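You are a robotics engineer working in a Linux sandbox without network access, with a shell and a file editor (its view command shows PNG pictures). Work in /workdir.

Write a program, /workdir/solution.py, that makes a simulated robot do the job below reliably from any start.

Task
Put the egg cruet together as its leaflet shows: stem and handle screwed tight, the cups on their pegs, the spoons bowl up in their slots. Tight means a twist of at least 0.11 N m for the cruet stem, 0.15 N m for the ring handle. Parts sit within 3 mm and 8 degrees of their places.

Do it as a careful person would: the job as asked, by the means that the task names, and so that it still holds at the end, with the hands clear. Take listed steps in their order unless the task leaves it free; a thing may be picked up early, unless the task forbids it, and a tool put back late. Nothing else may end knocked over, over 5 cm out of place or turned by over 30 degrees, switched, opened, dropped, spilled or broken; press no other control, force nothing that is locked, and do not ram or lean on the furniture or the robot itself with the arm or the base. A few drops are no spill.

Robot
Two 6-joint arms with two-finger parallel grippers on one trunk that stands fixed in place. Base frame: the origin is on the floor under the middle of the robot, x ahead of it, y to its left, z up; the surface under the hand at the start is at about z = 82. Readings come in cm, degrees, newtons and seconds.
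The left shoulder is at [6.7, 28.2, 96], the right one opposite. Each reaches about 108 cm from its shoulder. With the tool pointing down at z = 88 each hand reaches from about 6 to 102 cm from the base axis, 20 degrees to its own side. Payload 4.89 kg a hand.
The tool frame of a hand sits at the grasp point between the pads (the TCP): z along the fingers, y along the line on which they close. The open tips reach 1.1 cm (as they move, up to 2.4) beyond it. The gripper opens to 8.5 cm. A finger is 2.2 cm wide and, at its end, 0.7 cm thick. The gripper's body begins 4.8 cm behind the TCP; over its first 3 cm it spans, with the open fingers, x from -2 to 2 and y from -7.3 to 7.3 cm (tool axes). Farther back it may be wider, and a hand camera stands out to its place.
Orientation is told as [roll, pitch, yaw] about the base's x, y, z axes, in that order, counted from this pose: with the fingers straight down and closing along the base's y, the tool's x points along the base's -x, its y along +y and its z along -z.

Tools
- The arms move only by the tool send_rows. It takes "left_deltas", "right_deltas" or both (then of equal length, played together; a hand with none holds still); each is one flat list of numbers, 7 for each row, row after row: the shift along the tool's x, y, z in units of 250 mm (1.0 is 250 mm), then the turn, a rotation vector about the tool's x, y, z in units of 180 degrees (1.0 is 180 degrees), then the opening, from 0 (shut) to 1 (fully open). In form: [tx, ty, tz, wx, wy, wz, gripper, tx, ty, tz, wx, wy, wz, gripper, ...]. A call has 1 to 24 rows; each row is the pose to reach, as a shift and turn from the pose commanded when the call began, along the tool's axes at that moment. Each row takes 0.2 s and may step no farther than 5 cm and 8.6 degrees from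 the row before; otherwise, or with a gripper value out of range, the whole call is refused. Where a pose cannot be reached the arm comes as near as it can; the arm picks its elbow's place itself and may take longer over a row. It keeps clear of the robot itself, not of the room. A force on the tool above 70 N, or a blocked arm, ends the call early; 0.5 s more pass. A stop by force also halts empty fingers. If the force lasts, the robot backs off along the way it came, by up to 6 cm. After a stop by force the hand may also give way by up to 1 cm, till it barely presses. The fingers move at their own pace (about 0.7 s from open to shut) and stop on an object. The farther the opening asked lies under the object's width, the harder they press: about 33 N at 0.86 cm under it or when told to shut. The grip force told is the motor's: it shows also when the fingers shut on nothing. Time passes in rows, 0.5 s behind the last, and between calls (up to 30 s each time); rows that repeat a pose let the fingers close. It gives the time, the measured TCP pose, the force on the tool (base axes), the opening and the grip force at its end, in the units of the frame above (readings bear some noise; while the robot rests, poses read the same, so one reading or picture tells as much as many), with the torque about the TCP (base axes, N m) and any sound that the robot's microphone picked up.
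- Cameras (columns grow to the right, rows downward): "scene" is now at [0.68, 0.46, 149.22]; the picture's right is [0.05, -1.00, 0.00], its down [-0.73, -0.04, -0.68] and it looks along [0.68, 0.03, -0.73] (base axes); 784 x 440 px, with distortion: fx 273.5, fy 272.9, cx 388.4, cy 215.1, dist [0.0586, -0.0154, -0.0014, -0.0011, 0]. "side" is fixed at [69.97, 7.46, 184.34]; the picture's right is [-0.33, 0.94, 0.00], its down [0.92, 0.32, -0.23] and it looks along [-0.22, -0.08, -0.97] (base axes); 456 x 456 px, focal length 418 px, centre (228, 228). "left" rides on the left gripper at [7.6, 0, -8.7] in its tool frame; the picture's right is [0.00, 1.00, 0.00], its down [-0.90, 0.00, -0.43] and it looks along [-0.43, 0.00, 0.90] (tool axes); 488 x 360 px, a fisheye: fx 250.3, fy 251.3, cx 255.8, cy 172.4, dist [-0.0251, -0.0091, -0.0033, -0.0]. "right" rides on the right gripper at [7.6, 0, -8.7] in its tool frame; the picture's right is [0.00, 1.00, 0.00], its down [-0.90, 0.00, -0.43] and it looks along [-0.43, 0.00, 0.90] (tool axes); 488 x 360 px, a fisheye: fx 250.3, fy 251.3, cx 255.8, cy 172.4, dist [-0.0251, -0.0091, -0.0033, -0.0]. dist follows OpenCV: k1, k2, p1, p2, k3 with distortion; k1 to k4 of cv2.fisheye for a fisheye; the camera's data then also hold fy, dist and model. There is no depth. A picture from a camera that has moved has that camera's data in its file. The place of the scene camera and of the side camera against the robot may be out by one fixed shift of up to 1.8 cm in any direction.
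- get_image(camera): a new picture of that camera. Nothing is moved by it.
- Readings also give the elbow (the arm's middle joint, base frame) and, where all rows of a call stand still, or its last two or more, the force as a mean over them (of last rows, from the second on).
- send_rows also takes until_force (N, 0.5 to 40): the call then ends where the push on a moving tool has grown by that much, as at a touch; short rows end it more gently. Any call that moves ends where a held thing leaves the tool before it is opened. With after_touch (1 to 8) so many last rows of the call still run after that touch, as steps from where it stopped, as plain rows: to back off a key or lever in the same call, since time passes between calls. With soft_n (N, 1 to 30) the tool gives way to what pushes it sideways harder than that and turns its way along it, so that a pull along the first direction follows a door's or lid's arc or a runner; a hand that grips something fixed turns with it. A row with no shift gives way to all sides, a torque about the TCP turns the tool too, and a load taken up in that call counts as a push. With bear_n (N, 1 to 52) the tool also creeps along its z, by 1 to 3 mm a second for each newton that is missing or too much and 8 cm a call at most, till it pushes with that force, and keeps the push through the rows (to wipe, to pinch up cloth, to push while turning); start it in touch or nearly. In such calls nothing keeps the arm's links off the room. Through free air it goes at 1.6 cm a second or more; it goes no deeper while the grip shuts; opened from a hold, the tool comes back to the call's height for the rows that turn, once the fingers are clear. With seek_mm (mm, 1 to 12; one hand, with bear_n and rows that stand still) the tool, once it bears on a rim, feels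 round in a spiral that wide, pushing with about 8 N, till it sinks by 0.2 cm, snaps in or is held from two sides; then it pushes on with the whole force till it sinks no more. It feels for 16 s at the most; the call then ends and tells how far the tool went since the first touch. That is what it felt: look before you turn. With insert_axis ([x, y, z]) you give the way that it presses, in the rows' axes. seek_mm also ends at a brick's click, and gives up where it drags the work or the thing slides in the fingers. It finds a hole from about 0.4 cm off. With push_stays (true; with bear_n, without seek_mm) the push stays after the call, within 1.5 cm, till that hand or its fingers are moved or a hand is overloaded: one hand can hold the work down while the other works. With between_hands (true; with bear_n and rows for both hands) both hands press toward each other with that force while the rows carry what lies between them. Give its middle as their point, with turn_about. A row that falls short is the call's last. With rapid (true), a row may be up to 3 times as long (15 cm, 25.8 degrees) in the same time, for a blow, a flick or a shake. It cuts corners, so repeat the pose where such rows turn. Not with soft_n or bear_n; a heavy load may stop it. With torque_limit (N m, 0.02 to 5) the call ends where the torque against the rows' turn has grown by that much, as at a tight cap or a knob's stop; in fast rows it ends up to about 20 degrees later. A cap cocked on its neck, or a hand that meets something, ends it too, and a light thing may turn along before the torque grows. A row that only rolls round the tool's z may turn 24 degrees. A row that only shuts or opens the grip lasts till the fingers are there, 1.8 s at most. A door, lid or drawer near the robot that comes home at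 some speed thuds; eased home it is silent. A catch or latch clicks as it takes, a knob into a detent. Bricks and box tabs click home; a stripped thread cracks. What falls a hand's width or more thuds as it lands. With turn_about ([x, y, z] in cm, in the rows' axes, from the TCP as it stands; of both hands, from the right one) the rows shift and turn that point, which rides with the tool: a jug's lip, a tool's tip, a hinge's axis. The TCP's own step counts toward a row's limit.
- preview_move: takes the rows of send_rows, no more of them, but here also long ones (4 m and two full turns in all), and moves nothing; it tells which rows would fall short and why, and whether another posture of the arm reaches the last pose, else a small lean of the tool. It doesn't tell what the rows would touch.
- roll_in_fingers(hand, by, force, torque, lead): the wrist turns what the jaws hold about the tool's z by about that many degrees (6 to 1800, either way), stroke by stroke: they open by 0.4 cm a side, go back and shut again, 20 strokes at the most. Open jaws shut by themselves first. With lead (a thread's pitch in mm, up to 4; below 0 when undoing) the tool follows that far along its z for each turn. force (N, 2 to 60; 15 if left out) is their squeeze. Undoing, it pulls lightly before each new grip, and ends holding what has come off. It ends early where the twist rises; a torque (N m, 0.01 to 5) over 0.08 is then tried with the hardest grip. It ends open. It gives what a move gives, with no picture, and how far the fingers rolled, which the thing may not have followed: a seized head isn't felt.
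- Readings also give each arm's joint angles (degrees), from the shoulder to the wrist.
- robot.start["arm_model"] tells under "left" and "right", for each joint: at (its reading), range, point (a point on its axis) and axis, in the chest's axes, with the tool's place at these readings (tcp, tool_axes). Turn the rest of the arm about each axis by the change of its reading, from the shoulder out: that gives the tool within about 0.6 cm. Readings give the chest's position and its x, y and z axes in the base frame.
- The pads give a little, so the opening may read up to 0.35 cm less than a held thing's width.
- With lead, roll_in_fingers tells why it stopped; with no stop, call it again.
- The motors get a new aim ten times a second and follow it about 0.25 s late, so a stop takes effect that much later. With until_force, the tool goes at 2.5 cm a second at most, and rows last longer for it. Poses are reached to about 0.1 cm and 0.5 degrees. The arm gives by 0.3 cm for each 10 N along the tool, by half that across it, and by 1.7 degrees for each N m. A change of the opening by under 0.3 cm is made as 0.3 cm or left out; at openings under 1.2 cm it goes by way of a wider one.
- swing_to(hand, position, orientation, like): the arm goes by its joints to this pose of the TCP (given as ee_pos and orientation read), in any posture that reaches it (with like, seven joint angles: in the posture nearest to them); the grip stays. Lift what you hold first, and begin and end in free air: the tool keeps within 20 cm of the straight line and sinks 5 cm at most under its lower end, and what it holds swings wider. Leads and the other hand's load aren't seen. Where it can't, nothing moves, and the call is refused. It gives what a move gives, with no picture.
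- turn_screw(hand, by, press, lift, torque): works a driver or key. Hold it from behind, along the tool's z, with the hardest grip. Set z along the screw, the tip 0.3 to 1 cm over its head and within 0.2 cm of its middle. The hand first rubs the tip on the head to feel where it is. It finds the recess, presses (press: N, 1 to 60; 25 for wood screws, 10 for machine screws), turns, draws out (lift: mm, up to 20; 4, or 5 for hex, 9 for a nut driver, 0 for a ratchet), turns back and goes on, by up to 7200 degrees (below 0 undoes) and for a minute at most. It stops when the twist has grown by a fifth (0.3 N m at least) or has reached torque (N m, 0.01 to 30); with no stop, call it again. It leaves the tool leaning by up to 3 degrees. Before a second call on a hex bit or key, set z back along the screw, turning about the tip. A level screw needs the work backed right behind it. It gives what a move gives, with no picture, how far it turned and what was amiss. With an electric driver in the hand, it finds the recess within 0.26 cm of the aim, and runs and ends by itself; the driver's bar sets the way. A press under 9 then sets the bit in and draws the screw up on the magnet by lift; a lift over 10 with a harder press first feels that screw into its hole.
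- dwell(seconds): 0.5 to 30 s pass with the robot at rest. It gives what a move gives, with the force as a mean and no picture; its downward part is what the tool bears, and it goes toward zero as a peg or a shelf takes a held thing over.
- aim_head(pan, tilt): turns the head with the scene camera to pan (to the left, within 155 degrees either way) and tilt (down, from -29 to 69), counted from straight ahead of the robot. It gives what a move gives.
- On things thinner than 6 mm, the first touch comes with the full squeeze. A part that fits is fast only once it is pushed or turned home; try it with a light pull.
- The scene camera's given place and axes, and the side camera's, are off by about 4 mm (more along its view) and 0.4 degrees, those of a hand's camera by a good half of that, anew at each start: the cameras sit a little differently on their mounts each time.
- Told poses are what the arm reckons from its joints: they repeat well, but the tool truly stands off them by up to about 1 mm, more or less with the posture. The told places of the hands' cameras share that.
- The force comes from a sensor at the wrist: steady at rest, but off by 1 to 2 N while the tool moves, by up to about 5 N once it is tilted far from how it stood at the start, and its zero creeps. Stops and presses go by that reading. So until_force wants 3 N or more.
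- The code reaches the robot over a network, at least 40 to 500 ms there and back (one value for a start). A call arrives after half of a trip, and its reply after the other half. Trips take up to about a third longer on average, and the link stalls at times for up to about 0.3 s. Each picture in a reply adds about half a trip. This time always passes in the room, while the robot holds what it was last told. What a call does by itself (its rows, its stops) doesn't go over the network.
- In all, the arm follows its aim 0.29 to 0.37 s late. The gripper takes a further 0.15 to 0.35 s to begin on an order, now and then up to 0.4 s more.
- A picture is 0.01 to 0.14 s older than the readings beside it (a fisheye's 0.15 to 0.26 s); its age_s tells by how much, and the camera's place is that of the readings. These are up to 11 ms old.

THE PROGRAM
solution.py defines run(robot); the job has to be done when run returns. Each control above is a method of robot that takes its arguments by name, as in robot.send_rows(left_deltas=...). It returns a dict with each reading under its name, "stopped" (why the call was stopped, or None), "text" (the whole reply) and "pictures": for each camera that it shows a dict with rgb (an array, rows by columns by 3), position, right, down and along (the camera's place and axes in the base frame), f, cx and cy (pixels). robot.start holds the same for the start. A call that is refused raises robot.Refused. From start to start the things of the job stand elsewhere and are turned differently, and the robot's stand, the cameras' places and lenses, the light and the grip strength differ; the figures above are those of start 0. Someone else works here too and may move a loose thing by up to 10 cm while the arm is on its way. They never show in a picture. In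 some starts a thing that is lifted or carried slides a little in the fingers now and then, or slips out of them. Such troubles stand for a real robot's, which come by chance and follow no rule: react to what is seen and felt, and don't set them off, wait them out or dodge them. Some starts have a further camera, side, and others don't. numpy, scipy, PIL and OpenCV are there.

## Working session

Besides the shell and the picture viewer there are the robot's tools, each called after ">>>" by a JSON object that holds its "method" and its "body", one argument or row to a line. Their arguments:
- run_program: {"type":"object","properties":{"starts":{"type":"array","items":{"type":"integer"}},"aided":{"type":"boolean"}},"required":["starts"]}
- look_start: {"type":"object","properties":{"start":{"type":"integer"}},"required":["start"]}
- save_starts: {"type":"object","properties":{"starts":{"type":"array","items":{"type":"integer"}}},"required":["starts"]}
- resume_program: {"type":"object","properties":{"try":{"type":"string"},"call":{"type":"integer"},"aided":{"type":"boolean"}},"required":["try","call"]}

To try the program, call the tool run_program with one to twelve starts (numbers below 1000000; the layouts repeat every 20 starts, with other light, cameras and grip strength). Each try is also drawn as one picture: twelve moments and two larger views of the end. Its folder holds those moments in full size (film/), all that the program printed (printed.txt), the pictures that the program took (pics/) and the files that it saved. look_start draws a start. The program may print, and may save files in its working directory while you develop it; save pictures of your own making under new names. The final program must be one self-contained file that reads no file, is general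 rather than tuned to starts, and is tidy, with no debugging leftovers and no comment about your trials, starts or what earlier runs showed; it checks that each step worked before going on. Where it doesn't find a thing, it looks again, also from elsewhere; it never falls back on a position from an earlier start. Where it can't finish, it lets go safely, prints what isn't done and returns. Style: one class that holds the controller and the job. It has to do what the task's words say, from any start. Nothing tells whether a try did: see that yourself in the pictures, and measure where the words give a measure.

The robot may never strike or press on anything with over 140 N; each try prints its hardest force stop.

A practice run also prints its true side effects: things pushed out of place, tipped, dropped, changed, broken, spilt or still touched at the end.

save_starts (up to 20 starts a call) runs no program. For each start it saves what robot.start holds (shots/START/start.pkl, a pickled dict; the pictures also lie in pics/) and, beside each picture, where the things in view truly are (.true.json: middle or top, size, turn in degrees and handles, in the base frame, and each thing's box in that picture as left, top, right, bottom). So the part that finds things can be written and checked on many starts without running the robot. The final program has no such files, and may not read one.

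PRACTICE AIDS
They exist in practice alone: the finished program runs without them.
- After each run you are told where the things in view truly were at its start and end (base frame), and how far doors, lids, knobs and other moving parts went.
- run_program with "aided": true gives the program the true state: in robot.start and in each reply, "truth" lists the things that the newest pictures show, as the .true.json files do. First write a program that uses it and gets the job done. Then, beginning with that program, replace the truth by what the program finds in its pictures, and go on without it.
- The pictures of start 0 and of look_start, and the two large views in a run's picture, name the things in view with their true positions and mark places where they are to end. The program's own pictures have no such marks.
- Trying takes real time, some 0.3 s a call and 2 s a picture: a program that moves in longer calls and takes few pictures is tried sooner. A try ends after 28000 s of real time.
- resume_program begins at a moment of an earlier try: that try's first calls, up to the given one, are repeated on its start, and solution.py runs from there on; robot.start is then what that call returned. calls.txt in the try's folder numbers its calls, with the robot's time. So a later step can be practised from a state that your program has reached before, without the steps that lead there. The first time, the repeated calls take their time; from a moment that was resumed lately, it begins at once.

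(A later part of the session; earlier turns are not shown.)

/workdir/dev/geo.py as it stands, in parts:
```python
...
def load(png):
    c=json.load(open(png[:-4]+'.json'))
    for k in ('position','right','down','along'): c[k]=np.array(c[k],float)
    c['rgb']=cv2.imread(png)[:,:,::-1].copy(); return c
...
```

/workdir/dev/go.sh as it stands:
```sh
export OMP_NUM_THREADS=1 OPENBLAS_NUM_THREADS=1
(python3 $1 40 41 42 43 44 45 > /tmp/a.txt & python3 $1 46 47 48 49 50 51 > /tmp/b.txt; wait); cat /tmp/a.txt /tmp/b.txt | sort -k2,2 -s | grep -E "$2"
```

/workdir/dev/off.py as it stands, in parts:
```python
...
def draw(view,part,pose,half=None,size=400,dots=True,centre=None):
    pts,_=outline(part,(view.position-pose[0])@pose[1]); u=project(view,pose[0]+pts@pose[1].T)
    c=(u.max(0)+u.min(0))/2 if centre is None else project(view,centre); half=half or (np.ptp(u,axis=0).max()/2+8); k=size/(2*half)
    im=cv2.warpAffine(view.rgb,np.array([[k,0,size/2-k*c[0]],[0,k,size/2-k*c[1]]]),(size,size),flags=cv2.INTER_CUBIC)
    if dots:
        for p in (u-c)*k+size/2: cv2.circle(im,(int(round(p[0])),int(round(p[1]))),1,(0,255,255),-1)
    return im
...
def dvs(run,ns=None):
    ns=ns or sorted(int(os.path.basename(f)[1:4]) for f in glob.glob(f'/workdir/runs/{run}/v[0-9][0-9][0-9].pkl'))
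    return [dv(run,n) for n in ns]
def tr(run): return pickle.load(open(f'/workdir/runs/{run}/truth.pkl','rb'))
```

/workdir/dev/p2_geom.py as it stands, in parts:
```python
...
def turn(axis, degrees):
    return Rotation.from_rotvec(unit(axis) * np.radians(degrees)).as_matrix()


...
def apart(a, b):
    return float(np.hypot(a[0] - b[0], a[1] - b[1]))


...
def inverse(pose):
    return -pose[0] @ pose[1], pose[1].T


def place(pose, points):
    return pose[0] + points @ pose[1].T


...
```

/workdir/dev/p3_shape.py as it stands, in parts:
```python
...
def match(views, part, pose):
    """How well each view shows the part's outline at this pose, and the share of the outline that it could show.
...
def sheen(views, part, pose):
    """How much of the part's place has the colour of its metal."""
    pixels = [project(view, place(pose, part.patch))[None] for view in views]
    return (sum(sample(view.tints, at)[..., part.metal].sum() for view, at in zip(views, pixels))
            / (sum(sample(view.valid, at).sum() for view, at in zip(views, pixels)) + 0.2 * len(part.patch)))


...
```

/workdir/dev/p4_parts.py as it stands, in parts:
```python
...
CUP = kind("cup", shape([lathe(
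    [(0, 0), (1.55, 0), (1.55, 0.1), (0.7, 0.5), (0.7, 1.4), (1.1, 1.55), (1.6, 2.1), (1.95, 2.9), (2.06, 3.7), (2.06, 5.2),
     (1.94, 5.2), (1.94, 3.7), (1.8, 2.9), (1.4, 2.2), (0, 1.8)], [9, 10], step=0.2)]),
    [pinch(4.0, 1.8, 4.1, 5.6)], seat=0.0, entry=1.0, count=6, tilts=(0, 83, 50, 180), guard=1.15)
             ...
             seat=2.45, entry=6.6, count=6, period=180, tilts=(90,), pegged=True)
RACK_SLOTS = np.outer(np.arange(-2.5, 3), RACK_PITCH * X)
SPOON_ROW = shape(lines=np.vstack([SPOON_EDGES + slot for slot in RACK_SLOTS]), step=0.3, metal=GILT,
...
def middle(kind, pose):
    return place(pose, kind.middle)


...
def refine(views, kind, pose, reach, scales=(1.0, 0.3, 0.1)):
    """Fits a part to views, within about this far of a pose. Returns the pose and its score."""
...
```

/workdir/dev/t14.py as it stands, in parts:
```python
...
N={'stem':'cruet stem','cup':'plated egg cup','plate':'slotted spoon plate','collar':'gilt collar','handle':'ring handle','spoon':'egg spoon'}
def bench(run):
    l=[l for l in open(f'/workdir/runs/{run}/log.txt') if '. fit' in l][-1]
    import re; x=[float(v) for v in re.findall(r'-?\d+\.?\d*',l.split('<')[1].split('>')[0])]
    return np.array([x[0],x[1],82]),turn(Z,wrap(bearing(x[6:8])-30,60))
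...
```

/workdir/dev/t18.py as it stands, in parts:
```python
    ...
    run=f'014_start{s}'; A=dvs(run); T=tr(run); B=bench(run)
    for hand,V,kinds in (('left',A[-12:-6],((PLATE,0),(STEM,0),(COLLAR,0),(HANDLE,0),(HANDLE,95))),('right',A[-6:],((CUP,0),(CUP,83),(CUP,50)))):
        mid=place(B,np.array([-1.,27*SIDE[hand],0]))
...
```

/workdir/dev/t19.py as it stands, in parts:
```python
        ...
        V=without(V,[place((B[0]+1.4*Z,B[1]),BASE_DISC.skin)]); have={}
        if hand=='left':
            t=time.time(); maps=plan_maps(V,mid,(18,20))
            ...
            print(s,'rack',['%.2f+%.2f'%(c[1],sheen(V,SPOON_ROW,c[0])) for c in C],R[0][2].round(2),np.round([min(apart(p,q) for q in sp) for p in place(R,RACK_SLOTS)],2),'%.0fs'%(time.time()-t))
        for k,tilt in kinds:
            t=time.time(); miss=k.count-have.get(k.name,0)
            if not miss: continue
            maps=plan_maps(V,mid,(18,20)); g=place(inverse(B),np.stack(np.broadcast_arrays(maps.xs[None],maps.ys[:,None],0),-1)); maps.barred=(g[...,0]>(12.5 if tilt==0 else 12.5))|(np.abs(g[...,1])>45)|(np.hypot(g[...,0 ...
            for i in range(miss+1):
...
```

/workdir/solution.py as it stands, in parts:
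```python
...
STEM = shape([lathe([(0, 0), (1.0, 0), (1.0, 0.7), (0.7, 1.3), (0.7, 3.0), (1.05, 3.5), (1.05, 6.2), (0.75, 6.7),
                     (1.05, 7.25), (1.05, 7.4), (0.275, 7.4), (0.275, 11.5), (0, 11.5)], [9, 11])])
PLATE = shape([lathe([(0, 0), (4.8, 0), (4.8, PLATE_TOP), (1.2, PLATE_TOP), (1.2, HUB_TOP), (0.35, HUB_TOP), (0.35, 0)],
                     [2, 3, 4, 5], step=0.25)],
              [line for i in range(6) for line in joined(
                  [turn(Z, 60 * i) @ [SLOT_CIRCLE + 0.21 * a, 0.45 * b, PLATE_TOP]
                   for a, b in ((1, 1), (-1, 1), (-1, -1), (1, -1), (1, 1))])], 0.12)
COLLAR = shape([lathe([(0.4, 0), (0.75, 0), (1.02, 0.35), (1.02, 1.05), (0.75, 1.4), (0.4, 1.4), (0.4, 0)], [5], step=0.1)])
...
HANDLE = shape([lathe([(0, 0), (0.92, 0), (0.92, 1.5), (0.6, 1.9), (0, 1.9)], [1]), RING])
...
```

```bash
cd /workdir/dev; python3 - <<'E'
s=open('p4_parts.py').read()
a=s.index("RACK_SLOTS ="); b=s.index("KINDS =")
s=s[:a]+s[b:]
open('p4_parts.py','w').write(s)
E
cat > /tmp/tt.py <<'E'
import sys; sys.path.insert(0,'/workdir/dev')
from t14 import *
L=pickle.load(open('lying.pkl','rb')); print(type(L), list(L)[:3] if not isinstance(L,dict) else list(L.keys()))
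ims=[]
for s,near in ((47,(-10,-31)),(43,(9.4,-16.6)),(51,(10.5,-17.6)),(46,None)):
    run=f'014_start{s}'; A=dvs(run); T=tr(run); B=bench(run); V=A[-6:]
    ts=[t for t in T if t['name']==N['cup'] and t['tilt']>5]
    t=min(ts,key=lambda t:apart(place(inverse(B),np.array(t['centre'])),near or (0,0)))
    best=[]
    for yaw in range(0,360,15):
        ax=turn(Z,yaw)@turn(X,t['tilt']); p=(np.array(t['centre'])-ax@CUP.middle,ax)
        best.append(refine(V,CUP,p,0.4))
    pose,sc=max(best,key=lambda b:b[1]); print(s,t,place(inverse(B),np.array(t['centre'])),sc,sheen(V,CUP.look,pose),pose[1][:,2],middle(CUP,pose),match(V,CUP.look,pose))
    ims.append(np.hstack([draw(v,CUP.look,pose,half=45,size=300) for v in V]))
cv2.imwrite('/workdir/v/a.png',cv2.cvtColor(np.vstack(ims),cv2.COLOR_RGB2BGR))
E
python3 /tmp/tt.py
```

```text
<class 'list'> [(41, (array([ 58.8 , -42.28,  83.58]), array([[-0.02,  0.12, -0.99],
       [-1.  , -0.  ,  0.02],
       [ 0.  ,  0.99,  0.12]]))), (41, (array([ 59.72, -48.88,  83.58]), array([[ 0.15,  0.12, -0.98],
       [-0.99,  0.02, -0.15],
       [ 0.  ,  0.99,  0.12]]))), (42, (array([ 65.11, -47.24,  83.54]), array([[ 0.18,  0.14, -0.97],
       [-0.98,  0.02, -0.18],
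       [ 0.  ,  0.99,  0.14]])))]
47 {'name': 'plated egg cup', 'centre': [69.3, -41.2, 83.9], 'size': [4.2, 4.0, 5.2], 'yaw': 120.0, 'tilt': 82, 'foot_top_z': [80.9, 86.8]} [ -8.8  -32.77   1.9 ] 0.27749832885778103 0.2635444 [-0.98 -0.13  0.16] [ 69.36 -41.12  83.91] (array([0.26, 0.33, 0.15, 0.16, 0.34, 0.4 ]), array([1.  , 1.  , 0.87, 1.  , 1.  , 1.  ], dtype=float32))
43 {'name': 'plated egg cup', 'centre': [70.0, -44.9, 83.9], 'size': [4.2, 4.0, 5.2], 'yaw': -71.0, 'tilt': 82, 'foot_top_z': [80.9, 86.8]} [  9.12 -16.87   1.9 ] 0.3566421695767542 0.39368728 [ 0.97 -0.06  0.22] [ 70.11 -44.96  83.76] (array([0.35, 0.36, 0.28, 0.45, 0.11, 0.37]), array([1.  , 1.  , 0.9 , 1.  , 0.14, 1.  ], dtype=float32))
51 {'name': 'plated egg cup', 'centre': [72.6, -24.3, 84.8], 'size': [4.2, 4.0, 5.2], 'yaw': -31.0, 'tilt': 48, 'foot_top_z': [81.1, 88.6]} [ 10.48 -17.56   2.8 ] 0.37287923956705615 0.34738475 [0.7  0.01 0.72] [ 72.79 -24.2   84.76] (array([0.42, 0.42, 0.42, 0.43, 0.  , 0.12]), array([1.  , 1.  , 0.63, 1.  , 0.  , 0.69], dtype=float32))
46 {'name': 'plated egg cup', 'centre': [57.0, -43.2, 83.9], 'size': [4.2, 4.0, 5.2], 'yaw': 105.0, 'tilt': 83, 'foot_top_z': [81.6, 86.2]} [ -7.66 -35.97   1.9 ] 0.283210401703071 0.2700033 [-0.96 -0.23  0.13] [ 56.91 -43.23  84.04] (array([0.31, 0.22, 0.01, 0.16, 0.44, 0.37]), array([1.  , 1.  , 0.33, 1.  , 1.  , 1.  ], dtype=float32))
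```

View /workdir/v/a.png

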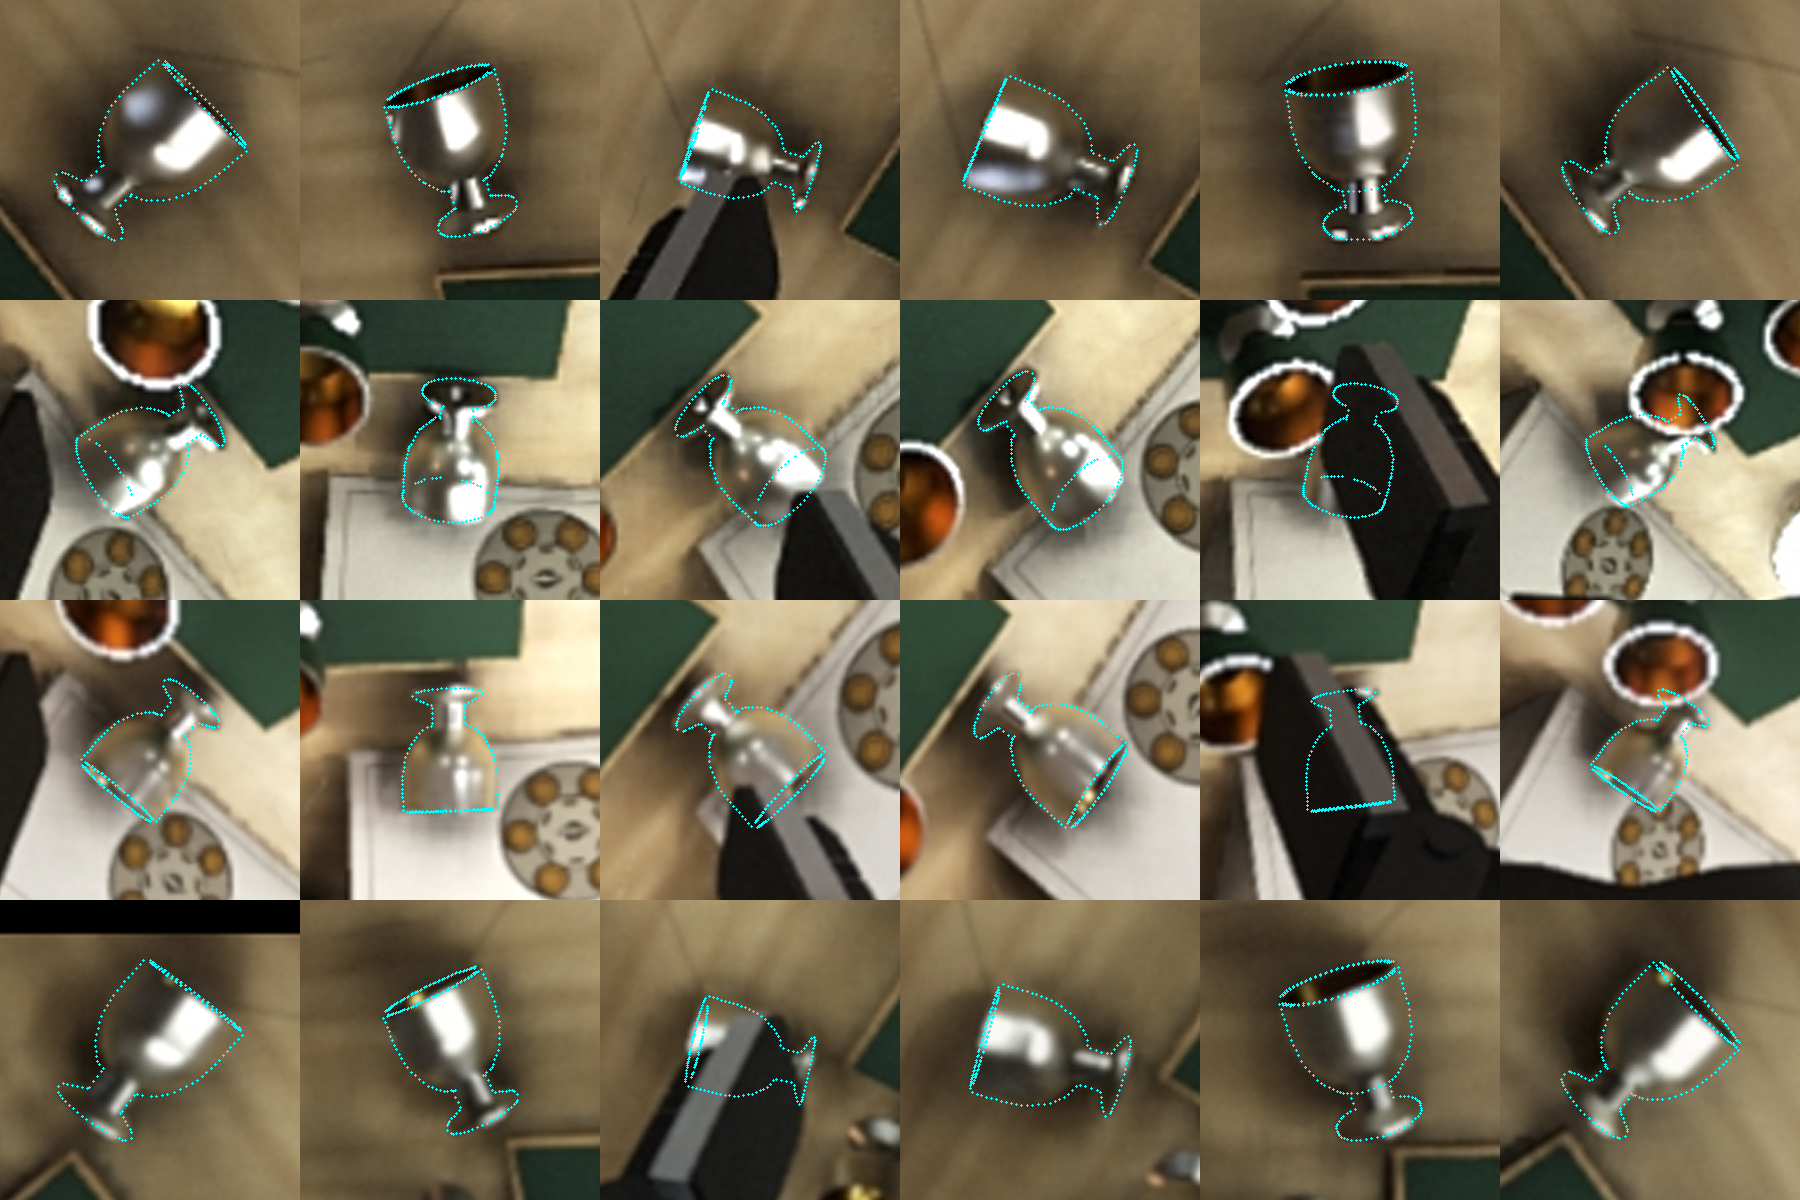

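```bash
cd /workdir/dev; python3 - <<'E'
s=open('t18.py').read()
a=s.index("        if hand=='left':"); b=s.index("        for k,tilt in kinds:")
s=s[:a]+s[b:]
s=s.replace("(0,0.95),miss+2)","(0,0.95),miss+(12 if tilt else 2))").replace("('left',A[-12:-6],((PLATE,0),(STEM,0),(COLLAR,0),(HANDLE,0),(HANDLE,95))),","").replace("((CUP,0),(CUP,83),(CUP,50))))","((CUP,0),(CUP,83),(CUP,50))),)").replace("<0.42","<0.38")
open('t19.py','w').write(s)
E
time bash go.sh t19.py 'cup[58]'
```

```text
41 cup83 0.44[0.11 t83/83] 0.40[0.76 t87/83] 0.37(t89,11,-19) 9s
42 cup83 0.46[0.15 t81/82] 0.32(t75,12,-12) 9s
43 cup83 0.57[0.11 t81/82] 0.47(t76,8,-15) 0.37(t76,12,-12) 9s
46 cup83 0.43(t82,-7,-36) 0.34(t69,12,-20) 9s
47 cup83 0.41[0.08 t80/82] 0.34(t89,12,-19) 8s
48 cup83 0.59[0.06 t84/83] 0.31(t76,-1,-17) 9s
49 cup83 0.42[0.19 t86/83] 0.33(t77,11,-12) 7s
50 cup83 0.52[0.09 t82/83] 0.34(t76,11,-12) 9s
51 cup83 0.54[0.15 t82/83] 0.40(t83,12,-13) 0.28(t68,12,-16) 7s
real	1m6.238s
user	1m47.945s
sys	0m1.427s
```

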